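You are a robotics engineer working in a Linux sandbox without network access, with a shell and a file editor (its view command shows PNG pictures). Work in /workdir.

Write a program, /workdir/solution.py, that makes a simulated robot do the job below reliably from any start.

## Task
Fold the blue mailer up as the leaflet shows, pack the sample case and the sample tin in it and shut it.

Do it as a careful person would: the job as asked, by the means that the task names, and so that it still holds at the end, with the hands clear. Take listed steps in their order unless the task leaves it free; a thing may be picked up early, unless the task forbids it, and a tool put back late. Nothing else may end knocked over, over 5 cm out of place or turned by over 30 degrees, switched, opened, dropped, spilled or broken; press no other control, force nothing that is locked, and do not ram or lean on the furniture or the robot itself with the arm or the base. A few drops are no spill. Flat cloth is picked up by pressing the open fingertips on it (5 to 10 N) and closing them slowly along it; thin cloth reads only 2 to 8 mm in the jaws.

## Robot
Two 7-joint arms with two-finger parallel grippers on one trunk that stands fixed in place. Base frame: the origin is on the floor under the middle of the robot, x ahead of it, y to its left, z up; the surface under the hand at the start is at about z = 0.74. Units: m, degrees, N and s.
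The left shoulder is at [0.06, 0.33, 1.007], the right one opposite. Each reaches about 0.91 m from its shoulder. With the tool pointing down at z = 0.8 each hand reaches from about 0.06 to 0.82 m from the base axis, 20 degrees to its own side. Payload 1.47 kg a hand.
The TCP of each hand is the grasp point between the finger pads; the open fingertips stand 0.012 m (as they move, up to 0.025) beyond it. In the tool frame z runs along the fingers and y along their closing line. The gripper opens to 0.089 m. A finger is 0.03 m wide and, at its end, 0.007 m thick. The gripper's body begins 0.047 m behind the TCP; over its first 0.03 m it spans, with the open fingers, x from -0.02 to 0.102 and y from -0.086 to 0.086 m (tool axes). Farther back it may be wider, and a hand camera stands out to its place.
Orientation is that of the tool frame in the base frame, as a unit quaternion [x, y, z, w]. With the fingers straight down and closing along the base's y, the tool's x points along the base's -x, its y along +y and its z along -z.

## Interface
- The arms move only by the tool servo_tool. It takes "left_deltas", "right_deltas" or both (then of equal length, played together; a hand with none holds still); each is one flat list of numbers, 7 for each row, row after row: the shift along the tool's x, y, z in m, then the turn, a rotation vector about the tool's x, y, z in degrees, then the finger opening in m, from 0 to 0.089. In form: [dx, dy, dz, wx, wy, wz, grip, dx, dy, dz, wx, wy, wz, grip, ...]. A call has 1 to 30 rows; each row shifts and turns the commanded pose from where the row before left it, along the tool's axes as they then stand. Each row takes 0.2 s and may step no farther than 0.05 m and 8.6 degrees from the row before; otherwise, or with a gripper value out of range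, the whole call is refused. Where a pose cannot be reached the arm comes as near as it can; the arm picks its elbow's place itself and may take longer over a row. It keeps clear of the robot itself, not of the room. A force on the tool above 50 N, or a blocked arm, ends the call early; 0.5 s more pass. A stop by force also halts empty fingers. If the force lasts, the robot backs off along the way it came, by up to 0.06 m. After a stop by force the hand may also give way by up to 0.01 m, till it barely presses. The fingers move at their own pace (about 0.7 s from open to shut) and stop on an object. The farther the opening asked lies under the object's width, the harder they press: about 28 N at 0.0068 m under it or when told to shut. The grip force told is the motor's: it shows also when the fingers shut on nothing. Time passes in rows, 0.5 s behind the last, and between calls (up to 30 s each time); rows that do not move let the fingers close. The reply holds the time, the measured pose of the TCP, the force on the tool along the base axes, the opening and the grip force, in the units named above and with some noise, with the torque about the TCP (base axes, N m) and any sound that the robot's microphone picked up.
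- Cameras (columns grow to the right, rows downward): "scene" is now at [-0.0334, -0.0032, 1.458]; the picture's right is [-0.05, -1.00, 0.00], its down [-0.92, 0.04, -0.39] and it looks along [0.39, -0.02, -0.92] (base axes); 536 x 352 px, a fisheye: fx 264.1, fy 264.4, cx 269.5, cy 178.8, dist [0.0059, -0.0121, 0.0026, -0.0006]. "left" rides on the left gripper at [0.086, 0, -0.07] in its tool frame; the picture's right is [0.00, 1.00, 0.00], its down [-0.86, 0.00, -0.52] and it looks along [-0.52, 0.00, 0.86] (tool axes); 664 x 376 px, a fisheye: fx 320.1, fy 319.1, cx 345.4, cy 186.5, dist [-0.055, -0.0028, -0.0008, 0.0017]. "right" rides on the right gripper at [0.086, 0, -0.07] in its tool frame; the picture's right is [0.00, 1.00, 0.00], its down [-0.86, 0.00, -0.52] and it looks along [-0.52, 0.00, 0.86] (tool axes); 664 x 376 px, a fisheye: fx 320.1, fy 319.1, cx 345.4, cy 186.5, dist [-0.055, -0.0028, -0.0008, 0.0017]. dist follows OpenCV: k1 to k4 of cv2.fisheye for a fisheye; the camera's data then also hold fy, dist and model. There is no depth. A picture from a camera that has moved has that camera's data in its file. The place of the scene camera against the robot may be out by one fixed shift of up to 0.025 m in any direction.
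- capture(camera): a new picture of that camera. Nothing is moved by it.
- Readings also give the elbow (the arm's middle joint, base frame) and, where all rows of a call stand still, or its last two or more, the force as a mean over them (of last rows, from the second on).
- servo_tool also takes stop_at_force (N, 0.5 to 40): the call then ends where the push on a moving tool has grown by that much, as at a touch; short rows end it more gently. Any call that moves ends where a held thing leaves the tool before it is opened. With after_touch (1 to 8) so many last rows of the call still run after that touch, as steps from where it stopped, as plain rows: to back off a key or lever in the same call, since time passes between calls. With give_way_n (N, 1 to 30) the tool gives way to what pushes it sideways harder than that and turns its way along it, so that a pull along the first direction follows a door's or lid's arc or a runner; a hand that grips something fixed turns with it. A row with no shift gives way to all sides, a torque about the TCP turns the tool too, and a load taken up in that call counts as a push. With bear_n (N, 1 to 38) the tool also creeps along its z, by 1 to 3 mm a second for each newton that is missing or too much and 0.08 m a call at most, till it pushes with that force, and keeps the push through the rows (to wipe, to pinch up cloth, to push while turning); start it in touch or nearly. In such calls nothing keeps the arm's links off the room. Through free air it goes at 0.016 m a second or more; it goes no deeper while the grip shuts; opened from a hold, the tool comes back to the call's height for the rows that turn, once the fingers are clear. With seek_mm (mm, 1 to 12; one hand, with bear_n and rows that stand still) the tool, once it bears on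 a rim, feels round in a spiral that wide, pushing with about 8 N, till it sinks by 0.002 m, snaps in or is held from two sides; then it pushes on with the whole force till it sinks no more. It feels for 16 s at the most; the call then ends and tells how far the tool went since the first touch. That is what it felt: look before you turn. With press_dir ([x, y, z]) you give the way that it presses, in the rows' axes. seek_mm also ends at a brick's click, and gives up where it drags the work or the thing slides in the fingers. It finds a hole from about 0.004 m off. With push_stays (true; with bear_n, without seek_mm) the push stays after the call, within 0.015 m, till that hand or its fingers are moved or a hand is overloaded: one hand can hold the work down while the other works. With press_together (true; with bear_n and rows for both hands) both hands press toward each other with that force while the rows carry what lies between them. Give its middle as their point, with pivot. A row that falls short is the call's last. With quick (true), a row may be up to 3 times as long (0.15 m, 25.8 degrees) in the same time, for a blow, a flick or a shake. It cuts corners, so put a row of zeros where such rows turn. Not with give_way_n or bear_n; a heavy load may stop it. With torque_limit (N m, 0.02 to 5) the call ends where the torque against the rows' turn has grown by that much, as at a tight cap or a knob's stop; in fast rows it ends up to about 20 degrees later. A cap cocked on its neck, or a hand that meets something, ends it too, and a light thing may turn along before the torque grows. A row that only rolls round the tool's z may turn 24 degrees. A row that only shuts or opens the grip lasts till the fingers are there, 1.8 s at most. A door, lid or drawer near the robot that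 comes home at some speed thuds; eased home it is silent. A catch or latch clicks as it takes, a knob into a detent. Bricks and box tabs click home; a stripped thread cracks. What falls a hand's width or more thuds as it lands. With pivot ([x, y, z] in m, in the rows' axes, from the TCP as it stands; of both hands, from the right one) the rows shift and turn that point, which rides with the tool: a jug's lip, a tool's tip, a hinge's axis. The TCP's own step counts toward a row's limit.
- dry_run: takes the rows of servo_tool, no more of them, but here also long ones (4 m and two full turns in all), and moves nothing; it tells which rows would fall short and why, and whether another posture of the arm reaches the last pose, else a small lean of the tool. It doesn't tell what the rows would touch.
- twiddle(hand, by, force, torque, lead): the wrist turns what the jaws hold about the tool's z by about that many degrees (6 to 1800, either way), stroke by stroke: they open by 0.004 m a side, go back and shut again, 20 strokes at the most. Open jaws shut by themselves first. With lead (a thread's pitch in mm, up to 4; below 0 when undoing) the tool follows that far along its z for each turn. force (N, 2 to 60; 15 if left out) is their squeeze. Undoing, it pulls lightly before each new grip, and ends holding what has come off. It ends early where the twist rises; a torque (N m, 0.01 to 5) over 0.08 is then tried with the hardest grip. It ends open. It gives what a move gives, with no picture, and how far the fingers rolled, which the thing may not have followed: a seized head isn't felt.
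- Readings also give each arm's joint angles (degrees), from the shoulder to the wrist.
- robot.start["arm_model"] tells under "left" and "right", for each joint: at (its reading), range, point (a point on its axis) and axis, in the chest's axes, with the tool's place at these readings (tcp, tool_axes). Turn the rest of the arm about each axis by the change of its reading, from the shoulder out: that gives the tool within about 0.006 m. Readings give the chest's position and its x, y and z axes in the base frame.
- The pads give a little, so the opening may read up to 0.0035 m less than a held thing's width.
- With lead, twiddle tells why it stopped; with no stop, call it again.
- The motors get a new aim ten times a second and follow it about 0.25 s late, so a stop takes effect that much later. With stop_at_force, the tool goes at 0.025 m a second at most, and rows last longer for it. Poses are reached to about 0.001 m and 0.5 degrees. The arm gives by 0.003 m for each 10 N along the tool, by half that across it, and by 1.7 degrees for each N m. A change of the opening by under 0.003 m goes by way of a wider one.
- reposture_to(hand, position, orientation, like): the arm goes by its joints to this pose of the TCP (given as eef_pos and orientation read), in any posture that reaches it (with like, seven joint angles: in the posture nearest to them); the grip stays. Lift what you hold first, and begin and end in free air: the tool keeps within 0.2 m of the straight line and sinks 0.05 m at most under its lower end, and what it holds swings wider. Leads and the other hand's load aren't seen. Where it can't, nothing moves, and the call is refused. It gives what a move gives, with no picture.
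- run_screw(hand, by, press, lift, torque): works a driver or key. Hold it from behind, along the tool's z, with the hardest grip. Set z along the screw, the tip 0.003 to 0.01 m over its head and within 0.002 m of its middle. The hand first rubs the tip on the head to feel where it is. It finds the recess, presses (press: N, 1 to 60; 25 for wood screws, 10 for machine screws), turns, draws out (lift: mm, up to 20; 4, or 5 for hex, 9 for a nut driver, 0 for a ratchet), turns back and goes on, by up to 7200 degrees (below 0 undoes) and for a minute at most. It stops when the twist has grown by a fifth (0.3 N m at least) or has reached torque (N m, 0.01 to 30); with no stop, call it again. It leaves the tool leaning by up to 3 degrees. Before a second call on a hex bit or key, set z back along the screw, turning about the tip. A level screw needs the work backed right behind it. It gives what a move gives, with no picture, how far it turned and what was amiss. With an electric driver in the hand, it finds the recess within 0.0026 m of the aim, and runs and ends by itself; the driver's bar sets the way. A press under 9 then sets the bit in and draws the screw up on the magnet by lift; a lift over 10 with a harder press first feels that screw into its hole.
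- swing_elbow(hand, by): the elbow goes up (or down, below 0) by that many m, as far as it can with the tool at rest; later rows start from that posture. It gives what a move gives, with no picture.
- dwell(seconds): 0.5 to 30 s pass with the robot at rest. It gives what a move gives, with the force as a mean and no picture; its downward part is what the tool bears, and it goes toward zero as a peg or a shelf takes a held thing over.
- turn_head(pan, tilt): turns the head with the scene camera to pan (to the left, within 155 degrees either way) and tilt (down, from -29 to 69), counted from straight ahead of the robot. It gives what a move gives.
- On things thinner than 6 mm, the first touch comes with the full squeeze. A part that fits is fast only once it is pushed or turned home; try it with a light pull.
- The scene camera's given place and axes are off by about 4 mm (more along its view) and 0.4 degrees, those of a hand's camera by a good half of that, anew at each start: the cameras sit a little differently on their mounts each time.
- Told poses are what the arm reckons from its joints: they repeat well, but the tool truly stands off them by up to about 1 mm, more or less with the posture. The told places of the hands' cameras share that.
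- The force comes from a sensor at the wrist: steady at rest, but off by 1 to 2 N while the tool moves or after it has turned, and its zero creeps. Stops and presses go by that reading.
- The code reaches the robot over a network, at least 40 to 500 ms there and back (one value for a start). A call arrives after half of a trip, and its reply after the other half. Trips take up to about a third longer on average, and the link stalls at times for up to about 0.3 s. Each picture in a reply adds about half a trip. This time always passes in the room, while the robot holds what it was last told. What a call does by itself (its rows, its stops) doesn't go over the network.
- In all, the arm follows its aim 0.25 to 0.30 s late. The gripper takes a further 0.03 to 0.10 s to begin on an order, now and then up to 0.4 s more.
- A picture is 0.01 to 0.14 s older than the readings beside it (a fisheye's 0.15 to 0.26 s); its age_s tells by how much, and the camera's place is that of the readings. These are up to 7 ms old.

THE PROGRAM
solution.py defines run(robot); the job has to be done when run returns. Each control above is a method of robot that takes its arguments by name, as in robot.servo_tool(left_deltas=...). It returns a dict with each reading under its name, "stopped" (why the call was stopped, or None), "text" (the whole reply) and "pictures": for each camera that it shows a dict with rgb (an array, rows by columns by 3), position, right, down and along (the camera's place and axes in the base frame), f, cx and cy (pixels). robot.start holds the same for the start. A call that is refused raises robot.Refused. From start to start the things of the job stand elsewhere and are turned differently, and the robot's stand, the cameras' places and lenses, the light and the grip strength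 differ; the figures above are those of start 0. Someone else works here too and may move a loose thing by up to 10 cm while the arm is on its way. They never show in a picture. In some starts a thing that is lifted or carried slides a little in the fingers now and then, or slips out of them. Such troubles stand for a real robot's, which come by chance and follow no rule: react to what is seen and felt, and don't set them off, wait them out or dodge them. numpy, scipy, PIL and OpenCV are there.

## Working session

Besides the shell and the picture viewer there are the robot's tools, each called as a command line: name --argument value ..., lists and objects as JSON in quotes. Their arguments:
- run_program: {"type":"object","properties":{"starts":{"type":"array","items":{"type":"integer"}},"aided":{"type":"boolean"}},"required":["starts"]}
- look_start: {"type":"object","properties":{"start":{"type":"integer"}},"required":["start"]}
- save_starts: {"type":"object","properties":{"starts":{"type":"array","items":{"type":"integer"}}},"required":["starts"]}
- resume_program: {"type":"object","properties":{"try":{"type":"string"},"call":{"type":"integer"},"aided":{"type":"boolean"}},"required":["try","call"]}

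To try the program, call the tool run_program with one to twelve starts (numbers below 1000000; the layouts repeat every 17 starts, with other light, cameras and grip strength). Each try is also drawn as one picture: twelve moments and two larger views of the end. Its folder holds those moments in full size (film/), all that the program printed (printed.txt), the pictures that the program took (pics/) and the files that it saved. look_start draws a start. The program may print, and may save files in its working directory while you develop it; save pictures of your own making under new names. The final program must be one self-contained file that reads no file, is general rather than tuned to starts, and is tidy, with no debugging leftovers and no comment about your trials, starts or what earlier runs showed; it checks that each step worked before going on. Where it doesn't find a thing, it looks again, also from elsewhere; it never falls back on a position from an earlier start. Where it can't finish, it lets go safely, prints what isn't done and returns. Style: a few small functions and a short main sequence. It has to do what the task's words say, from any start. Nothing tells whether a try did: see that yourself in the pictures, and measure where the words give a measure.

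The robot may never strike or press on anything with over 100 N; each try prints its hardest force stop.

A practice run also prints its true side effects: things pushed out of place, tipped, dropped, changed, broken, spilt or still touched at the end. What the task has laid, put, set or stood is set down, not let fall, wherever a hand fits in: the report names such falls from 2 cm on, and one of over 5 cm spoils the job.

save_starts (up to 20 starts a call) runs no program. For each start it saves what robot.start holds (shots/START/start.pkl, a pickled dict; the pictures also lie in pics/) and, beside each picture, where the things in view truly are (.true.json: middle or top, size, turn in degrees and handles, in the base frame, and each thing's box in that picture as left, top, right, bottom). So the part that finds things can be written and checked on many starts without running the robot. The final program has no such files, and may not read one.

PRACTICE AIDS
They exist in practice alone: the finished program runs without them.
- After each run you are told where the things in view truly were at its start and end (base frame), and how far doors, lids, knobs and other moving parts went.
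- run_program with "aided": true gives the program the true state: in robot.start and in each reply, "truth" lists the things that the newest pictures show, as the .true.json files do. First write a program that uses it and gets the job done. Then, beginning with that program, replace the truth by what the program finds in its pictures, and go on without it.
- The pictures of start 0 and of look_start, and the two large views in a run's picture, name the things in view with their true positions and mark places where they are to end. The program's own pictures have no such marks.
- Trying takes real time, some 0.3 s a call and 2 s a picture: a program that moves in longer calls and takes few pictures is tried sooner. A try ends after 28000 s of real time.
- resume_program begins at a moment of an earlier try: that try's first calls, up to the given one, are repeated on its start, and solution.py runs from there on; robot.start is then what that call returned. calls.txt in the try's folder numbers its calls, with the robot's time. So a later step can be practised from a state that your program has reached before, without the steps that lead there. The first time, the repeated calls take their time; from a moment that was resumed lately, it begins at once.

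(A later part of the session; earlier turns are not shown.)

```bash
cd /workdir; ls; wc -l p/*.py; cat build.sh
```

```text
build.sh
e_.py
ed.py
kin.py
lg.sh
mock.py
mont.py
p
p_030
p_035
pics
rt.sh
runs
shots
sm.sh
solution.py
src
st.sh
start0
t1.py
t2.py
t3.py
t4.py
t5.py
t6.py
t7.py
t8.py
t9.py
tools.py
tr.py
v
   76 p/dev.py
  351 p/fold.py
  209 p/job.py
  282 p/motion.py
  266 p/see.py
 1184 total
#!/bin/bash
# build.sh [final | RUNDIR STEP [extra python]]
cd /workdir
cat p/motion.py p/see.py p/fold.py p/job.py > solution.py
[ "$1" = final ] && exit 0
cat p/dev.py >> solution.py
if [ -n "$2" ]; then l=$(grep "^($2," runs/$1/state.txt); echo "resume($l)" >> solution.py; echo "resume $1 at call $(echo $l | cut -d, -f2)"; fi
[ -n "$3" ] && echo "$3" >> solution.py
exit 0
```

```bash
cd /workdir; cat p/see.py
```

```text
# ---------------------------------------------------------------- the mailer's shape

def mirrored(half):
    return half + [(-u, v) for u, v in half[::-1]]


def panel_tree():
    """Each panel's parent, its hinge (way out and distance from the middle) and its outline in the flat blank."""
    tree = {"back": ("base", V, 54, mirrored([(90, 54), (90, 117.1)])),
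            "front": ("base", -V, 54, mirrored([(90, -54), (90, -117), (11, -117), (5, -107)])),
            "lid": ("back", V, 117.1, mirrored([(82.2, 117.1), (82.2, 221.7)])),
            "tuck": ("lid", V, 221.7, mirrored([(77.6, 221.7), (77.6, 259), (71, 272), (58, 278)]))}
    ear = [(90, 56.5), (139.5, 56.5), (139.5, 99), (115, 113), (90, 115)]
    wing = [(82.2, 118), (100, 123), (119, 139), (135.6, 162), (135.6, 195.5), (82.2, 214)]
    for side, sign in SIGN.items():
        for name, parent, distance, outline in (
                ("back ear", "back", 90, ear),
                ("front ear", "front", 90, [(u, -v) for u, v in ear]),
                ("wing", "lid", 82.2, wing),
                ("outer", "base", 93.2, [(93.2, -55.5), (156.3, -55.5), (156.3, 55.5), (93.2, 55.5)]),
                ("top", side + " outer", 156.3, [(156.3, -51), (163.2, -51), (163.2, 51), (156.3, 51)]),
                ("inner", side + " top", 163.2, [(163.2, -51), (224.3, -48.3), (224.3, 48.3), (163.2, 51)])):
            tree[side + " " + name] = (parent, sign * U, distance, [(sign * u, v) for u, v in outline])
    return tree


PANELS = panel_tree()
BASE = mirrored([(93.2, -54), (93.2, 54)])


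def card_faces(place, angles):
    """The corners (in the room) and the normal of each panel, with the hinges at these angles."""
    frames = {"base": (turn(UP, place[2]), np.array([*place[:2], 1.5]), BASE)}
    for (name, (parent, out, distance, outline)), angle in zip(PANELS.items(), angles):
        axes, origin, _ = frames[parent]
        folded = axes @ turn([out[1], -out[0], 0], angle)
        frames[name] = (folded, origin + (axes - folded) @ out * distance, outline)
    return [(origin + outline @ axes.T[:2], axes[:, 2]) for axes, origin, outline in frames.values()]


def card_points(place, angles):
    """Points along all the panels' edges."""
    return np.vstack([np.linspace(corners, np.roll(corners, 1, axis=0), 12).reshape(-1, 3)
                      for corners, _ in card_faces(place, angles)])


# ---------------------------------------------------------------- pictures

WOOD = np.array([170, 130, 80])
CAMERAS = (*HANDS, "scene")


class View:
    """A picture, and its camera's place in the room as corrected by `mount` (a shift and a turn)."""

    def __init__(self, camera, picture, mount):
        self.camera, self.picture = camera, picture
        told = ROOM_AXES.T @ np.column_stack([picture[key] for key in ("right", "down", "along")])
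        self.position = ROOM_AXES.T @ (picture["position"] - ROOM_ORIGIN) * 1000 + told @ mount[:3]
        self.axes = told @ mount_turn(mount)

    def flatten(self, middle, z, pixel=1.25, size=512):
        """Resample the picture onto a level square and sort its colours."""
        self.z, self.pixel, self.corner = z, pixel, np.array(middle[:2]) - pixel * (size - 1) / 2
        u, v = np.meshgrid(*(self.corner[:, None] + pixel * np.arange(size)))
        rays = (np.dstack([u, v, np.full_like(u, z)]) - self.position) @ self.axes
        radius = np.hypot(rays[..., 0], rays[..., 1]) + 1e-9
        angle = np.arctan2(radius, rays[..., 2])
        lens = self.picture
        scale = angle * np.polyval([*lens["dist"][::-1], 1], angle ** 2) / radius
        pixels = rays[..., :2] * scale[..., None] * [lens["f"], lens["fy"]] + [lens["cx"], lens["cy"]]
        self.sort_colours(cv2.remap(np.float32(lens["rgb"]), np.float32(pixels), None, cv2.INTER_LINEAR))
        return self

    def sort_colours(self, rgb):
        warm = (rgb[..., 0] > 1.4 * rgb[..., 2]) & (rgb[..., 0] > 60)
        self.rgb = rgb * np.float32(WOOD / np.median(rgb[warm], axis=0)) if warm.mean() > 0.03 else rgb
        red, green, blue = cv2.split(self.rgb)
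        tint = (blue - red) / (blue + red + 12)
        self.green = green - np.maximum(red, blue) > 0.1 * green + 2
        self.blue = np.clip(0.55 + tint / 0.35, 0, 1) * ~self.green
        self.wood = (tint < -0.2) & (red > 50) & ~self.green
        self.pale = ((abs(tint) < 0.17) & ~self.green) * np.clip(red / 60, 0, 1)
        telling = np.uint8(self.wood | (self.blue == 1))
        self.known = np.float32(cv2.morphologyEx(telling, cv2.MORPH_CLOSE, np.ones((7, 7))))

    def keep_between(self, near, far):
        """Trust only what is seen against this stretch of the table."""
        v = self.corner[1] + self.pixel * np.arange(len(self.known))
        on_table = v + (v - self.position[1]) * self.z / (self.position[2] - self.z)
        self.known[(on_table < near) | (on_table > far)] = 0

    def outline(self, faces, mount):
        """The card as it would show in the square, if the camera were off by a further `mount`."""
        image = np.zeros(self.blue.shape, np.float32)
        position, back = self.position + self.axes @ mount[:3], self.axes @ mount_turn(mount) @ self.axes.T
        for corners, normal in faces:
            rays = (corners - position + normal * np.copysign(1.5, normal @ (position - corners[0]))) @ back
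            points = self.position[:2] + rays[:, :2] * (self.z - self.position[2]) / np.minimum(rays[:, 2:], -10)
            cv2.fillPoly(image, [np.int32((points - self.corner) / self.pixel * 16)], 1, shift=4)
        return (image + cv2.erode(image, cv2.getStructuringElement(cv2.MORPH_CROSS, (3, 3)))) / 2

    def misfit(self, faces, mount, cells):
        """Where the card should show and doesn't, or the reverse, summed up in cells. The robot counts for neither."""
        difference = (self.outline(faces, mount) - self.blue) * self.known
        weight = len(difference) / cells * (0.4 if self.camera == "scene" else 1)
        return weight * cv2.resize(difference, (cells, cells), interpolation=cv2.INTER_AREA).ravel()

    def unexplained(self, faces):
        card = self.outline(faces, np.zeros(6))
        wrong = np.uint8(abs(card - self.blue) * self.known > 0.7)
        return cv2.morphologyEx(wrong, cv2.MORPH_OPEN, np.ones((6, 6))).sum() / (card.sum() + 1)


def mount_turn(mount):
    """The turn of a camera on its mount, given in tenths of a degree."""
    return cv2.Rodrigues(np.radians(mount[3:] / 10))[0]


def settle(misfit, guess, doubt):
    """Gauss-Newton from coarse to fine. `doubt` tells how far each number may be from its guess."""
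    free, x = np.flatnonzero(doubt), np.array(guess, float)
    for cells, step in ((16, 5), (32, 2.5), (64, 1.5)):
        for _ in range(6):
            slopes = np.array([misfit(x + d, cells) - misfit(x - d, cells) for d in np.eye(len(x))[free] * step]) / 2 / step
            prior = (step / doubt[free]) ** 2
            change = np.linalg.solve(slopes @ slopes.T + np.diag(prior), slopes @ misfit(x, cells) + prior * (x - guess)[free])
            x[free] -= np.clip(change, -3 * step, 3 * step)
            if abs(change).max() < step / 8:
                break
    return x


def best_match(scores):
    """Of score maps by angle, the highest score with its pixel and angle."""
    return max((cv2.minMaxLoc(score)[1::2] + (angle,) for angle, score in scores.items()))


def match_item(view, name):
    """Score, place and turn of the best match for an item's top: a pale label in a green rim, or a pale disc."""
    across, along = np.mgrid[-46:46.1:view.pixel, -46:46.1:view.pixel]
    colours = (view.pale + 0.7 * view.green, view.green) if name == "case" else (view.pale, view.wood | (view.blue == 1))
    scores = {}
    for angle in range(0, 180, 3) if name == "case" else [0]:
        x, y = along * cosd(angle) + across * sind(angle), across * cosd(angle) - along * sind(angle)
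        out = np.maximum(abs(x) - 28.5, abs(y) - 16) if name == "case" else np.hypot(x, y) - 26
        scores[angle] = np.prod([cv2.filter2D(np.float32(colour), -1, np.float32(part / part.sum()))
                                 for colour, part in zip(colours, (out < 0, abs(out - 3) < 3))], axis=0)
    score, pixel, angle = best_match(scores)
    return score, *(view.corner + np.array(pixel) * view.pixel), angle


def free_table(scene):
    """Where the table begins, how far ahead it is free (up to the leaflet), and its left and right ends."""
    view = scene.flatten((0, 650), 0, 2, 600)
    middle = slice(160, 440)
    lit = view.wood & (view.rgb[..., 0] > 100) | (view.blue == 1)
    first = np.argmax(lit[:, middle].mean(axis=1) > 0.7)
    ends = np.flatnonzero(lit[first + 5:first + 40].mean(axis=0) > 0.5)[[0, -1]]
    pale = cv2.morphologyEx(np.uint8(view.pale[first + 150:, middle]), cv2.MORPH_OPEN, np.ones((5, 5)))
    patches = cv2.connectedComponentsWithStats(pale)[2][1:]
    last = first + 150 + min(patches[patches[:, cv2.CC_STAT_AREA] > 2500, cv2.CC_STAT_TOP], default=100)
    return *view.corner[1] + view.pixel * np.array([first, last]), view.corner[0] + view.pixel * ends


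def search_card(scene, angles, turns):
    """Rough place of the mailer, wherever it lies."""
    view = scene.flatten((0, 560), 3, 4, 255)
    evidence = np.float32(view.blue == 1) - view.wood
    scores = {a: cv2.filter2D(evidence, -1, view.outline(card_faces((0, 560, a), angles), np.zeros(6)),
                              borderType=cv2.BORDER_CONSTANT) for a in turns}
    _, pixel, angle = best_match(scores)
    return np.array([*view.corner + np.array(pixel) * view.pixel, angle])


class Eyes:
    """Finds the things. Keeps the mailer's hinge angles, and keeps the arms' work frame on the mailer."""

    def __init__(self, arms):
        self.arms = arms
        self.mounts = dict.fromkeys(CAMERAS, np.zeros(6))
        self.angles = dict.fromkeys(PANELS, 0.0)
        self.table_edge = self.leaflet = self.far_side = None

    def capture(self, *cameras):
        self.arms.wait(0.5)
        return [View(c, self.arms.call("capture", camera=c)["pictures"][c], self.mounts[c]) for c in cameras]

    def survey(self):
        """Find the table and the flat blank. The blank's known outline also shows how the cameras sit."""
        arms = self.arms
        arms.call("turn_head", pan=0, tilt=52)
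        views = self.capture("scene")
        arms.work_at(search_card(views[0], self.angles.values(), range(-180, 180, 5)))
        for pose in (SECOND_LOOK, LOOK):
            stand_back(arms, pose)
            views += self.capture(*HANDS)
        for view in views:
            view.flatten(middle_of(arms.place), 3)

        def misfit(x, cells):
            faces, mounts = card_faces(x[:3], self.angles.values()), dict(zip(CAMERAS, x[3:].reshape(3, 6)))
            return np.concatenate([view.misfit(faces, mounts[view.camera], cells) for view in views])

        x = settle(misfit, np.r_[arms.place, np.zeros(18)], np.r_[30, 30, 5, [2, 2, 3, 3, 3, 3] * 2, 15, 15, 15, 4, 4, 4])
        arms.work_at(x[:3])
        self.mounts = {c: self.mounts[c] + change for c, change in zip(CAMERAS, x[3:].reshape(3, 6))}
        self.table_edge, self.leaflet, ends = free_table(View("scene", views[0].picture, self.mounts["scene"]))
        self.far_side = dict(zip(HANDS, np.clip(abs(ends) - 70, 400, 480)))

    def fit(self, views, place, expected):
        """The place and angles that fit the views best, and the share of the card that they leave unexplained."""
        for view in views:
            view.flatten(middle_of(place), 30).keep_between(self.table_edge, self.leaflet)

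        def misfit(x, cells):
            faces = card_faces(x[:3], x[3:])
            return np.concatenate([view.misfit(faces, np.zeros(6), cells) for view in views])

        def cost(x):
            return np.sum(misfit(x, 32) ** 2)

        doubt = np.array([10, 10, 5] + [20 if name in expected or name == "lid" else 3 for name in PANELS])
        guess = np.r_[place, list({**self.angles, **expected}.values())]
        x = settle(misfit, guess, doubt)
        for i in np.flatnonzero(doubt == 20):
            other = min((np.r_[x[:i], a, x[i + 1:]] for a in range(-45, 121, 15)), key=cost)
            if abs(other[i] - x[i]) > 15 and cost(other) < cost(x) - 50:
                x = settle(misfit, other, doubt)
        return np.mean([view.unexplained(card_faces(x[:3], x[3:])) for view in views]), x

    def look(self, expected=()):
        """Take the hands clear and measure the mailer. `expected` holds the angles that should have changed."""
        arms, expected = self.arms, dict(expected)
        for pose in (LOOK, SECOND_LOOK, LOOK):
            stand_back(arms, pose)
            views = self.capture(*CAMERAS)
            unexplained, x = self.fit(views, arms.place, expected)
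            if unexplained < 0.04:
                arms.work_at(x[:3])
                self.angles = dict(zip(PANELS, x[3:]))
                return views
            arms.work_at(search_card(views[-1], {**self.angles, **expected}.values(), arms.place[2] + np.arange(-60, 61, 5)))
        raise Failed("the mailer can't be made out")

    def confirm(self):
        """Make sure that nobody has moved the mailer since the last look."""
        view = self.capture("scene")[0].flatten(middle_of(self.arms.place), 30)
        view.keep_between(self.table_edge, self.leaflet)
        if view.unexplained(card_faces(self.arms.place, self.angles.values())) > 0.1:
            raise Blocked("the mailer has moved")

    def spot(self, name, views, middle=(0, 600), pixel=2, size=600):
        """An item's place and turn in the room, or None if the views don't show it."""
        score, *place = max(match_item(view.flatten(middle, 18, pixel, size), name) for view in views)
        return np.array(place) if score > 0.5 else None

    def find(self, name):
        for shift in ((0, 0, 0), (120, 150, 0), (120, -150, 0), (-130, 0, 20)):
            stand_back(self.arms, (LOOK[0] + shift, *LOOK[1:]))
            place = self.spot(name, self.capture(*HANDS))
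            if place is not None:
                return place
        raise Failed(f"the sample {name} can't be found")
```

```bash
cd /workdir; cat p/motion.py
```

```text
"""Fold the blue mailer, pack the sample case and the sample tin in it and shut it.

Lengths are in mm and angles in degrees. In the room's frame u points to the robot's right, v ahead and z up from
the table. The mailer's frame lies in the middle of its base, with v toward the lid.
"""
import re
from contextlib import contextmanager, suppress
from functools import partial

import cv2
import numpy as np
from scipy.optimize import least_squares
from scipy.spatial.transform import Rotation as Rot

HANDS = ("left", "right")
OTHER = {"left": "right", "right": "left"}
SIGN = {"left": -1, "right": 1}
U, V, UP = np.eye(3)
ROOM_AXES = np.array([[0.0, 1, 0], [-1, 0, 0], [0, 0, 1]])
ROOM_ORIGIN = np.array([0, 0, 0.74])
SHOULDER = np.array([330.0, 60, 267])
WIDE = 89


class Failed(Exception):
    """A step could not be finished."""


class Blocked(Failed):
    """A hand did not meet what it was meant to meet."""


class OutOfReach(Blocked):
    """An arm could not follow."""


# ---------------------------------------------------------------- geometry

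def sind(a):
    return np.sin(np.radians(a))


def cosd(a):
    return np.cos(np.radians(a))


def wrap(a, period=360):
    return (a + period / 2) % period - period / 2


def heading(v):
    return np.degrees(np.arctan2(v[1], v[0]))


def toward(a):
    return np.array([cosd(a), sind(a), 0])


def unit(v):
    return np.asarray(v, float) / np.linalg.norm(v)


def turn(axis, angle):
    return cv2.Rodrigues(unit(axis) * np.radians(angle))[0]


def lean(side, angle, camera):
    """Tool axes of a hand that leans toward `side` by `angle`, its camera toward `camera`."""
    z = -unit(side) * sind(angle) - UP * cosd(angle)
    x = unit(camera - (camera @ z) * z)
    return np.column_stack([x, np.cross(z, x), z])


def upright(camera):
    return lean(U, 0, camera)


def tip_length(opening):
    """How far the fingertips stand beyond the TCP."""
    return np.sqrt(55 ** 2 - (opening / 2 - 9) ** 2) - 30


def own(hand, tip, axes, opening):
    """Mirror a pose for the left hand: in a hand's own terms +u is always its own side."""
    flip = np.diag([SIGN[hand], 1, 1])
    return flip @ tip, flip @ axes @ np.diag([1, SIGN[hand], 1]), opening


def pad_at(point, axes, opening):
    """Pose with the tip of the lower finger's pad at `point`."""
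    return point + axes[:, 1] * np.sign(axes[2, 1]) * opening / 2, axes, opening


def touch(point, normal, axes):
    """Pose in which the shut fingers just touch a surface at `point`."""
    x, y, z = normal @ axes
    return point + normal * (15 * abs(x) + max(6.5 * abs(y), 13 * abs(y) + 10 * z)), axes, 0


def on_flap(hinge, flat, folded, radius, angle, axes, gap=0):
    """Pose with the shut fingers on the outside of a flap that has turned from `flat` toward `folded`."""
    normal = flat * sind(angle) - folded * cosd(angle)
    return touch(hinge + radius * (flat * cosd(angle) + folded * sind(angle)) + (1.5 + gap) * normal, normal, axes)


# ---------------------------------------------------------------- moving the hands

class Arms:
    """Moves the hands through poses (fingertip, tool axes, opening), given in their own terms in the work frame."""

    def __init__(self, robot):
        self.robot = robot
        self.read = dict(robot.start)
        self.clicks = 0
        self.aim = {h: (*self.measured(h), min(WIDE, max(0, self.opening(h)))) for h in HANDS}
        self.work_at((0, 0, 0))

    def work_at(self, place):
        """Put the work frame at a place (u, v, turn) in the room."""
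        self.place = np.array(place, float)
        self.origin = ROOM_ORIGIN + ROOM_AXES[:, :2] @ self.place[:2] / 1000
        self.axes = ROOM_AXES @ turn(UP, place[2])

    @contextmanager
    def frame(self, place):
        """Work in another frame for a while."""
        before = self.place
        self.work_at(place)
        try:
            yield
        finally:
            self.work_at(before)

    def call(self, name, **arguments):
        reply = getattr(self.robot, name)(**arguments)
        self.clicks += str(reply.get("heard")).count("click")
        self.read.update(reply)
        return reply

    def measured(self, hand):
        return np.array(self.read[hand + "_eef_pos"]), Rot.from_quat(self.read[hand + "_orientation"]).as_matrix()

    def opening(self, hand):
        return self.read[hand + "_opening"] * 1000

    def holds_item(self, hand):
        return self.opening(hand) > max(40, self.aim[hand][2] + 5)

    def force(self, hand):
        return self.axes.T @ self.read[hand + "_force"] * [SIGN[hand], 1, 1]

    def to_base(self, hand, pose):
        tip, axes, opening = own(hand, *pose)
        return self.origin + self.axes @ (tip - axes[:, 2] * tip_length(opening)) / 1000, self.axes @ axes, opening

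    def from_base(self, hand, tcp, axes, opening):
        tip = (tcp - self.origin) * 1000 + axes[:, 2] * tip_length(opening)
        return own(hand, self.axes.T @ tip, self.axes.T @ axes, opening)

    def pose(self, hand):
        """The commanded pose."""
        return self.from_base(hand, *self.aim[hand])

    def tip(self, hand):
        """The measured fingertip."""
        return self.from_base(hand, *self.measured(hand), self.opening(hand))[0]

    def attitude(self, hand, tip, axes):
        """Lean (two numbers) and roll of the tool, the roll unwrapped round the middle of the wrist's range."""
        across = np.cross(-UP, axes[:, 2]) + 1e-12
        angle = np.degrees(np.arctan2(np.linalg.norm(across), -axes[2, 2]))
        u, v, yaw = self.place * [SIGN[hand], 1, SIGN[hand]]
        away = heading(turn(UP, yaw) @ tip + [u, v, 0] - SHOULDER) - yaw
        return np.array([*unit(across)[:2] * angle, away + wrap(heading(turn(across, -angle) @ axes[:, 0]) - away)])

    def plan(self, hand, way, step):
        """Cut a way into rows. A waypoint is a whole pose (a tuple) or only a new fingertip."""
        last, rows = self.pose(hand), []
        for point in way:
            pose = point if isinstance(point, tuple) else (point, *last[1:])
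            a, b = (np.r_[p[0], self.attitude(hand, *p[:2]), p[2]] for p in (last, pose))
            need = np.linalg.norm((b - a)[:3]) / step, np.linalg.norm((b - a)[3:6]) / 6.8, abs(b - a)[6] / 23, 1
            for c in np.linspace(a, b, int(np.ceil(max(need))) + 1)[1:]:
                axes = Rot.from_rotvec([c[3], c[4], 0], degrees=True).as_matrix() @ upright(toward(c[5]))
                rows.append(self.to_base(hand, (c[:3], axes, c[6])))
            last = pose
        return rows

    def deltas(self, hand, rows):
        out = []
        for (p, r, _), (q, s, opening) in zip([self.aim[hand]] + rows, rows):
            out += [*r.T @ (q - p), *Rot.from_matrix(r.T @ s).as_rotvec(degrees=True), np.clip(opening, 0, WIDE) / 1000]
        return [float(x) for x in out]

    def play(self, plans, carrying=False, **options):
        """Send the rows. Returns whether they ended at a touch that was asked for.

        A call also ends when card springs off a finger. Unless the hand is carrying something, the rows then go on.
        """
        while any(plans.values()):
            count = max(map(len, plans.values()))
            plans = {h: rows + rows[-1:] * (count - len(rows)) for h, rows in plans.items()}
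            rows = {h + "_deltas": self.deltas(h, rows[:30]) for h, rows in plans.items()}
            stopped = self.call("servo_tool", **rows, **options)["stopped"]
            self.aim.update({h: rows[:30][-1] for h, rows in plans.items()})
            if not stopped and "out of reach" in self.read["text"]:
                self.take_stock(plans)
                raise OutOfReach("a pose is out of reach")
            if not stopped:
                plans = {h: rows[30:] for h, rows in plans.items()}
                continue
            meant = dict(self.aim)
            self.take_stock(HANDS)
            if "as was asked" in stopped:
                return True
            if carrying or "held thing" not in stopped:
                raise Blocked(stopped)
            for h in HANDS:
                rest = plans[h][int(re.search(r"row (\d+)", stopped)[1]) - 1:] if h in plans else [meant[h]]
                plans[h] = self.plan(h, [self.from_base(h, *rest[0])], 4) + rest[1:]
        return False

    def take_stock(self, hands):
        """After a call has ended early, the rows go on from where the hands have come to rest."""
        self.wait(0.5)
        self.aim.update({h: (*self.measured(h), self.aim[h][2]) for h in hands})

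    def go(self, hand, *way, step=40, **options):
        return self.play({hand: self.plan(hand, way, step)}, **options)

    def go_each(self, ways, step=40, **options):
        return self.play({h: self.plan(h, way, step) for h, way in ways.items()}, **options)

    def go_both(self, *way, step=40, **options):
        return self.go_each({h: way for h in HANDS}, step, **options)

    def wait(self, seconds):
        self.call("dwell", seconds=seconds)

    def insist(self, hand, limit=26):
        """Make up for the arm's give, so that a loaded fingertip gets as low as it was sent."""
        goal = self.pose(hand)[0][2]
        for _ in range(4):
            lag = self.tip(hand)[2] - goal
            if lag < 1 or np.linalg.norm(self.force(hand)) > limit:
                break
            self.go(hand, self.pose(hand)[0] - lag * UP, step=4)

    def press(self, hand, newtons=24, slant=0, depth=22):
        """Lower the hand till it presses down with about this force, slanting inward by `slant`."""
        floor = self.pose(hand)[0][2] - depth
        for _ in range(12):
            excess = self.force(hand) - newtons * (UP * cosd(slant) + U * sind(slant))
            if abs(excess[2]) < 2.5 and np.linalg.norm(excess) < 5 or self.pose(hand)[0][2] < floor:
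                break
            self.go(hand, self.pose(hand)[0] + np.clip(excess / [2.5, 2.5, 3.5], -5, 5), step=2.5)
        if self.force(hand)[2] < newtons / 2:
            raise Blocked("the hand found nothing to press on")

    def forward(self, hand, joints):
        model = self.read["arm_model"][hand]
        axes, origin = np.eye(3), np.array(self.read["chest position"])
        for point, axis, angle in zip(np.array(model["point"]), model["axis"], joints - model["at"]):
            joint = turn(axis, angle)
            origin, axes = origin + axes @ (point - joint @ point), axes @ joint
        return axes @ model["tcp"] + origin, axes @ np.transpose(model["tool_axes"])

    def elbow_up(self, hand, tip, axes):
        """Go to a pose in the posture with the elbow up and the joints near the middle of their ranges."""
        tcp, axes, opening = self.to_base(hand, (tip, axes, self.aim[hand][2]))
        neutral = np.array([30.0, 20, 0, 100, 0, 50, 0])

        def miss(joints):
            p, r = self.forward(hand, joints)
            return np.r_[p - tcp, 0.3 * Rot.from_matrix(axes.T @ r).as_rotvec(),
                         1e-4 * np.radians(joints - neutral) * [3, 3, 20, 3, 10, 3, 1]]

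        posture = least_squares(miss, neutral, max_nfev=40).x
        if abs(posture - self.read[hand + "_joint angles"]).max() > 10:
            self.call("reposture_to", hand=hand, position=tcp.tolist(), like=posture.tolist(),
                      orientation=Rot.from_matrix(axes).as_quat().tolist())
            self.aim[hand] = (*self.measured(hand), opening)
```

```bash
cd /workdir; cat p/fold.py
```

```text
# ---------------------------------------------------------------- folding

ROOM = (0, 0, 0)
LOOK = (np.array([260.0, -20, 220]), turn(V, 10) @ lean(-V, 28, V), 0)
SECOND_LOOK = (np.array([140.0, -40, 250]), lean(-V, 10, U), 0)


def middle_of(place):
    return place[:2] + 40 * toward(place[2] + 90)[:2]


def stand_back(arms, pose=LOOK):
    """Take both hands up and out to where they see the mailer, with the arms in an easy posture."""
    tip, axes, opening = pose
    u, v = middle_of(arms.place)
    tip = np.array([tip[0], np.clip(v + tip[1], 420, 700), tip[2]])
    with arms.frame((np.clip(u, -60, 60), 0, 0)):
        with suppress(OutOfReach):
            arms.go_each({h: [np.maximum(arms.pose(h)[0], [-np.inf, 0, 180]), (tip, axes, opening)] for h in HANDS})
        for hand in HANDS:
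            arms.elbow_up(hand, tip, axes)


def pin_base(arms, hand, u, v=0, tilt=0, opening=0):
    """Hold the mailer down on the table by its base."""
    z = 6 + 15 * sind(tilt)
    arms.go(hand, ([u, v, 180], lean(-V, tilt, -V), opening), [u, v, z + 15], step=30)
    arms.go(hand, [u, v, z], step=8)
    arms.press(hand)


def pin_side(arms, hand, u, v, tilt):
    """Hold the mailer down by the top of a finished side wall."""
    arms.go(hand, ([u + 30, v, 130], lean(U, tilt, U), 0), [u, v, 78], step=30)
    arms.go(hand, [u, v, 67], step=5)
    arms.press(hand, 20, tilt / 2)


def lift_wings(arms):
    """Lift the lid's wings off the table by their edges, so that a finger fits under them."""
    def edge(r, z):
        return pad_at([82.2 + r, 180, z], lean(U, 5, V), 60)
    arms.go_both(edge(60, 60), edge(60, 8))
    arms.go_both(edge(60, -2), edge(48, -2), step=3)
    arms.go_both(*[edge(53 * cosd(a) - 5, 53 * sind(a) - 1) for a in range(3, 43, 3)])
    arms.go_both(edge(63, 35), edge(63, 75), step=12)


def raise_back_wall(arms):
    def fork(a):
        axes = lean(U, 45 + a / 8, V)
        axes = turn(axes[:, 2], -0.75 * a) @ axes
        opening = WIDE - a / 4
        return [89, 54, 1.5] + turn(U, a) @ [0, 126, 3.5] - axes[:, 1] * opening / 2, axes, opening
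    scoop = lean(U, 45, V)
    arms.go("right", pad_at([143, 180, 40], scoop, WIDE), pad_at([143, 180, 5], scoop, WIDE), step=20)
    arms.go("right", fork(0), step=5)
    arms.go("right", *[fork(a) for a in range(5, 106, 5)])
    arms.wait(3)
    arms.go("right", *[fork(a) for a in range(95, 64, -10)], fork(65)[0] + [70, 0, 10])


def crease_back_wall(arms, over):
    def stick(a, gap=0):
        u, radius, side, tilt = (np.interp(a, [105, 138, 155], x) for x in ([76, 30, 30], [46, 42, 40], [25, 50, 50], [60, 32, 32]))
        return on_flap([u, 54, 1.5], V, UP, radius, a, lean(toward(side), tilt, V), gap)
    tip, axes, _ = stick(64, 8)
    arms.go("right", (tip + 115 * U, axes, 0), tip)
    arms.go("right", *[stick(a) for a in np.linspace(70, over, 19)])
    arms.insist("right")
    arms.wait(10)
    arms.go("right", *[stick(a, 3) for a in range(140, 74, -8)], tip + 115 * U)


def crease_front_wall(arms, over):
    """Lift the front wall by its edge, which juts out over the table's, and press it over onto the base."""
    slant = np.interp(arms.place[1], [355, 420], [17, 24])
    def leaning(tilt):
        return lean(-V, tilt, toward(20))
    def stick(a):
        return on_flap([65, -54, 1.5], -V, UP, np.interp(a, [70, 115, 155], [47, 54, 48]), a, leaning(27))
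    def edge(a, gap=-4):
        offset = lean(-V, slant, U) @ [0, 16.5 + gap, 24 - a / 8]
        return [65, -54, 1.5] + 62 * (UP * sind(a) - V * cosd(a)) + offset, leaning(slant), 0
    aside = ([140, -25, 150], leaning(12), 0)
    arms.go("right", aside, (edge(0, 12)[0] + 110 * UP, leaning(slant), 0), edge(0, 12), step=30)
    arms.go("right", *[edge(a) for a in range(0, 61, 4)], step=5)
    arms.go("right", *[stick(a) for a in np.linspace(70, over, 18)])
    arms.insist("right")
    arms.wait(8)
    arms.go("right", *[stick(a) for a in range(140, 74, -10)], [80, -90, 110], aside)


def fold_flap_in(arms, hand, hinge, radius, start, over, slack=0):
    """Fold a flap with an upright hinge inward: one finger sweeps it round while the other backs its panel."""
    inward, axes = -np.sign(hinge[1]) * V, lean(U, 68, -U)
    def clip(a):
        opening = 3.5 + radius * sind(a) if a > 90 else np.interp(a, [0, 90], [0, 3.5 + radius])
        opening += np.interp(a, [20, 60, 115, 140], [0, slack, slack, 0])
        pad = hinge + (radius * cosd(a) + 7 * sind(min(a, 90))) * U + (radius * sind(a) + np.interp(a, [0, 90], [-13, 2])) * inward
        return pad - inward * opening / 2, axes, opening
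    tip = hinge + 25 * U - start * inward
    arms.go(hand, (tip + [80, 0, 60], axes, 0), tip + 60 * U, tip)
    for part in np.split(np.linspace(-20, over, 21), 3):
        arms.go(hand, *[clip(a) for a in part], step=7)
    arms.wait(5)
    squaring = 3 * inward + 10 * UP
    way_out = [(tip + squaring, axes, opening) for tip, _, opening in map(clip, range(140, 79, -10))]
    arms.go(hand, clip(150), *way_out, clip(80)[0] + [60, 0, 20], step=15)


def lift_side(arms, hand):
    def edge(u, z, tilt=4, opening=70):
        return pad_at([u, 0, z], lean(U, tilt, V), opening)
    def scoop(a):
        return edge(93.2 + 110 * cosd(a), 110 * sind(a), 45, WIDE)
    arms.go(hand, edge(250, 70), edge(236, 8))
    arms.go(hand, edge(236, -2.5), edge(217, -2.5), step=3)
    arms.go(hand, *[edge(153 + 64 * cosd(a), 64 * sind(a) - 2) for a in range(3, 55, 3)])
    arms.go(hand, edge(240, 50), edge(245, 30, 45, WIDE), edge(235, 5, 45, WIDE), step=15)
    arms.go(hand, edge(205, 5, 45, WIDE), step=5)
    arms.go(hand, *[scoop(a) for a in range(5, 96, 5)])
    arms.wait(3)
    arms.go(hand, *[scoop(a) for a in range(85, 44, -10)], edge(230, 110, 45, WIDE))


def roll_side(arms, hand):
    """Roll a side wall over the ears and pinch it flat. Returns whether its two layers came together.

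    The inner finger pushes close to the wall's top, so that both creases there bend, and with its pad, because an
    open finger curls up under a load on its end.
    """
    def outer(u, z, tilt, opening):
        axes = turn(U, 20 * (1 - tilt / 70)) @ lean(U, tilt, V)
        return np.array([u, 0, z]) - axes[:, 1] * opening / 2, axes, opening
    arms.go(hand, outer(270, 100, 50, 55), outer(265, 28, 50, 55))
    arms.go(hand, outer(190, 28, 50, 55), step=12)
    way = ((125, 40, 50, 55), (101, 55, 52, 32), (97, 33, 55, 42), (96.5, 33, 45, 35), (96.5, 39, 22, 26),
           (96, 36, 0, 26), (96, 19, 0, 26))
    arms.go(hand, *[outer(*w) for w in way], step=6)
    for middle in (91, 93, 95):
        if 12 < arms.opening(hand) < 32:
            arms.go(hand, *[outer(middle + min(5, g / 2), 22 - g / 8, 0, g) for g in (22, 22, 16, 12, 8, 4, 0)])
            arms.wait(3)
    flat = arms.opening(hand) <= 12
    arms.go(hand, outer(108, 22, 0, 50), outer(108, 90, 0, 50), step=20)
    return flat


def seat_tabs(arms, hand, v):
    """Press on the top of a rolled wall, so that its tabs snap into the slots."""
    arms.go(hand, ([88, v, 92], lean(-V, 20, V), 0), step=20)
    arms.go(hand, [88, v, 74], step=5)
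    arms.press(hand, 28)
    arms.wait(3)
    arms.go(hand, [88, v, 100])


LID_HINGE = np.array([0, 54, 64.6])


def stand_lid_up(arms, hand, lid):
    def behind(a):
        return on_flap(LID_HINGE + 62 * U, UP, -V, 108, a, lean(U, 68, -U))
    tip, axes, _ = behind(lid - 14)
    arms.go(hand, (tip + [130, 0, 50], axes, 0), tip)
    arms.go(hand, *[behind(a) for a in np.linspace(lid - 7, 3, 7)], behind(-6), [190, 110, 200])


def crease_tuck(arms, hand):
    def grip(back, ahead, opening=6, depth=5):
        axes = lean(-V, ahead, -U)
        return LID_HINGE + 104.6 * (UP * cosd(back) + V * sind(back)) - depth * axes[:, 2], axes, opening
    arms.go(hand, ([170, 60, 270], upright(-U), WIDE), grip(8, 0, WIDE, 85), grip(8, 0, WIDE))
    arms.go(hand, grip(8, 0))
    arms.go(hand, *[grip(8 + 62 * part, 48 * part) for part in np.linspace(0, 1, 20)])
    arms.wait(3)
    arms.go(hand, *[grip(70 - 30 * part, 48 - 28 * part) for part in np.linspace(0, 1, 8)])
    arms.go(hand, grip(40, 20, 40), grip(40, 20, 40, 80))


def lower_lid(arms, hand):
    """Push the lid forward till its wings are inside and it stays half shut."""
    def behind(a, gap=0):
        return on_flap(LID_HINGE, UP, -V, 78, a, lean(U, 20, U), gap)
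    arms.go(hand, ([200, 120, 230], lean(U, 20, U), 0), [170, 160, 150], [50, 160, 135])
    arms.go(hand, behind(8), *[behind(a) for a in range(12, 69, 4)], step=8)
    arms.wait(4)
    arms.go(hand, behind(50), behind(30), behind(30, 40), step=12)


def tuck_lid_in(arms, hand, lid, tuck):
    """Clasp the lid and its flap, steer the flap in behind the front wall, and press the lid home."""
    def clasp(lid, tuck, opening, gap=0):
        point = LID_HINGE + turn(U, lid) @ ([0, 0, 104.6] + turn(U, tuck) @ [0, 1.5 + gap, 32])
        return pad_at(point, lean(-V, 10, U), opening)
    def push(lid, tilt, gap=0):
        axes = lean(V, tilt, U)
        return LID_HINGE + turn(U, lid) @ [0, 3 + gap, 48] + 40 * axes[:, 1], axes, 80
    if lid < 70:
        arms.go(hand, clasp(lid, tuck, 55, 60), clasp(lid, tuck, 55, 8))
        way = (44, 80, 50), (50, 101, 49), (54, 115, 47), (62, 116, 54), (69, 114, 63)
        arms.go(hand, *[clasp(*w) for w in way], push(70, -7), push(73, 5), step=3)
    else:
        arms.go(hand, push(lid, 12, 60), push(lid, 12, 8))
    arms.go(hand, push(83, 12), push(95, 12), step=3)
    arms.insist(hand, 16)
    arms.wait(15)
    arms.go(hand, push(92, 12, 20), step=3)


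# ---------------------------------------------------------------- carrying the blank

# Pairs of places on the blank's outline for the two hands: u, v and the way out.
GRIPS = [((154.5, 60.5, 37), (-154.5, -60.5, -143)), ((154.5, -60.5, -37), (-154.5, 60.5, 143)),
         ((94, 222, 45), (-154.5, -60.5, -135)), ((-94, 222, 135), (154.5, -60.5, -45)),
         ((35, 284.5, 90), (35, -123.5, -90)), ((150.5, 179, 0), (-150.5, 179, 180))]
END_GRIP = ((239, 0, 0), (-239, 0, 180))


def grip_suits(grip, place, eyes, skew):
    """Whether both fingers are on the table, in reach and about side by side."""
    left, right = sorted(tuple(place[:2] + turn(UP, place[2])[:2, :2] @ end[:2]) for end in grip)
    return abs(heading(np.subtract(right, left))) < skew and all(
        v > eyes.table_edge + 20 and np.hypot(sign * u - SHOULDER[0], v - SHOULDER[1]) < 700
        for sign, (u, v) in ((-1, left), (1, right)))


def plan_slide(start, goal, eyes):
    """The grip and the place that bring the blank's turn nearest to the goal's in one go."""
    for skew in (32, 50):
        for part in np.linspace(1, 0.05, 39):
            end = np.array([*goal[:2], start[2] + part * wrap(goal[2] - start[2])])
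            if part < 1:
                end[:2] = [0, min(eyes.table_edge + 175, eyes.leaflet - 265)] - 52 * toward(end[2] + 90)[:2]
            for grip in GRIPS:
                if all(grip_suits(grip, place, eyes, skew) for place in np.linspace(start, end, 7)):
                    return grip, end
    raise Failed("the blank lies where the hands can't take it")


def slide(arms, eyes, grip, goal):
    """Take the blank between the shut fingers of both hands and slide it over the table."""
    start = arms.place
    change = np.r_[goal[:2] - start[:2], wrap(goal[2] - start[2])]
    ends = dict(zip(HANDS, sorted(grip, key=lambda end: toward(-start[2])[:2] @ end[:2])))

    def pose(hand, part, gap, z):
        u, v, outward = ends[hand]
        camera = np.sign(toward(start[2] + change[2] / 2) @ [-0.4 * SIGN[hand], 1, 0]) * toward(part * change[2])
        tip = turn(UP, part * change[2]) @ ([u, v, z] + gap * toward(outward))
        return own(hand, tip + turn(UP, -start[2]) @ [*part * change[:2], 0], upright(camera), 0)

    def move(*way, step=40):
        arms.go_each({h: [pose(h, *w) for w in way] for h in HANDS}, step)

    move((0, 16, 100), (0, 16, 10))
    eyes.confirm()
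    move((0, 16, -1.5), (0, -3, -1.5), step=4)
    move(*[(part, -3, -1.5) for part in np.linspace(0, 1, 25)])
    move((1, 6, -1.5), (1, 6, 8), step=5)


# ---------------------------------------------------------------- handling the samples

def in_the_way(points, tip, axes, opening):
    """How many of these points the gripper would meet on its way down to a pose."""
    x, y, z = ((points - tip) @ axes).T
    parts = ((0, -18, 18, opening / 2 + 14), (40, -18, 18, opening / 2 + 30),
             (46 + tip_length(opening), -25, 25, 90), (72, -62, 115, 57))
    return sum(np.sum((-z > begins) & (back < x) & (x < front) & (abs(y) < side)) for begins, back, front, side in parts)


def item_grip(hand, name, place, card):
    """A pose for grasping an item that keeps clear of the card, and the item's width between the jaws.

    Far out the hand leans. There, and close to the mailer, it may have to take the case by its ends.
    """
    middle = np.array([SIGN[hand] * place[0], place[1], 4])
    away, along = heading(middle - SHOULDER), 90 + SIGN[hand] * (place[2] - 90)
    tilt = np.clip((np.linalg.norm((middle - SHOULDER)[:2]) - 660) / 3, 0, 45)
    options = []
    for twist in range(0, 360, 90 if name == "case" else 30):
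        camera, width = (along + twist, 70 if twist % 180 else 45) if name == "case" else (away + twist, 52)
        pose = middle + 13 * sind(tilt) * UP, lean(-toward(camera), tilt, toward(camera)), min(width + 28, WIDE)
        roll = abs(wrap(camera - away))
        if roll < 150:
            options.append((300 * in_the_way(card, *own(hand, *pose)) + roll + 150 * (width > 60 and not tilt), pose, width))
    return min(options, key=lambda option: option[0])[1:]


def pick_up(arms, eyes, name, place):
    """Grasp an item, looking again from just above it. Returns the hand that holds it."""
    hand, card = HANDS[int(place[0] > 0)], card_points(arms.place, eyes.angles.values())
    with arms.frame(ROOM):
        for over in (130, 45, 45):
            (tip, axes, opening), width = item_grip(hand, name, place, card)
            arms.go(hand, (tip + over * UP, axes, opening), tip + 32 * UP)
            seen = eyes.spot(name, eyes.capture(hand), place, 1, 320)
            if seen is None:
                raise Blocked(f"the sample {name} has moved")
            moved, place = np.linalg.norm((seen - place)[:2]), seen
            if moved < 6:
                break
        tip[:2] = SIGN[hand] * place[0], place[1]
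        arms.go(hand, tip + 20 * UP, tip, step=5, stop_at_force=10)
        if arms.tip(hand)[2] > tip[2] + 6:
            raise Blocked(f"a finger came down on the sample {name}")
        set_jaws(arms, hand, width - 10)
        if abs(arms.opening(hand) - width + 1) > 4:
            set_jaws(arms, hand, opening)
            raise Blocked(f"the sample {name} is not square in the jaws")
    return hand


def set_jaws(arms, hand, opening):
    arms.go(hand, *[(*arms.pose(hand)[:2], opening)] * 6)


def set_down(arms, hand):
    """Lower the held item till it stands, and let go."""
    if not arms.holds_item(hand):
        raise Blocked("the sample slipped out of the fingers")
    u, v, z = arms.pose(hand)[0]
    if not arms.go(hand, [u, v, min(20, z)], step=5, stop_at_force=6):
        arms.go(hand, [u, v, -2], step=2, stop_at_force=4)
    if arms.tip(hand)[2] > 45:
        raise Blocked("the sample came down on something")
    set_jaws(arms, hand, arms.pose(hand)[2] + 17)
    arms.go(hand, arms.pose(hand)[0] + 90 * UP, step=15)


def put_aside(arms, eyes, hand):
    """Set the held item down near the table's end."""
    with arms.frame(ROOM):
        tip = arms.pose(hand)[0]
        tip[2] = tip[2] + 16 if tip[2] < 30 else 90
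        arms.go(hand, tip, [eyes.far_side[hand], np.clip(tip[1], eyes.table_edge + 120, 620), tip[2]], step=12, carrying=True)
        set_down(arms, hand)


def put_in_box(arms, eyes, hand, u, v, camera):
    """Carry the held item low to the mailer, over the side wall in front of the wing, and set it down inside."""
    (tip, _, opening), u = arms.pose(hand), SIGN[hand] * u
    arms.go(hand, tip + 16 * UP, ([230, -15, 20], upright(toward(camera - 20)), opening), step=15, carrying=True)
    eyes.confirm()
    over_box = ([u + 8, -15, 86], upright(toward(camera)), opening)
    arms.go(hand, [200, -15, 30], [165, -15, 86], over_box, [u, v, 80], [u, v, 48], step=22, carrying=True)
    set_down(arms, hand)
```

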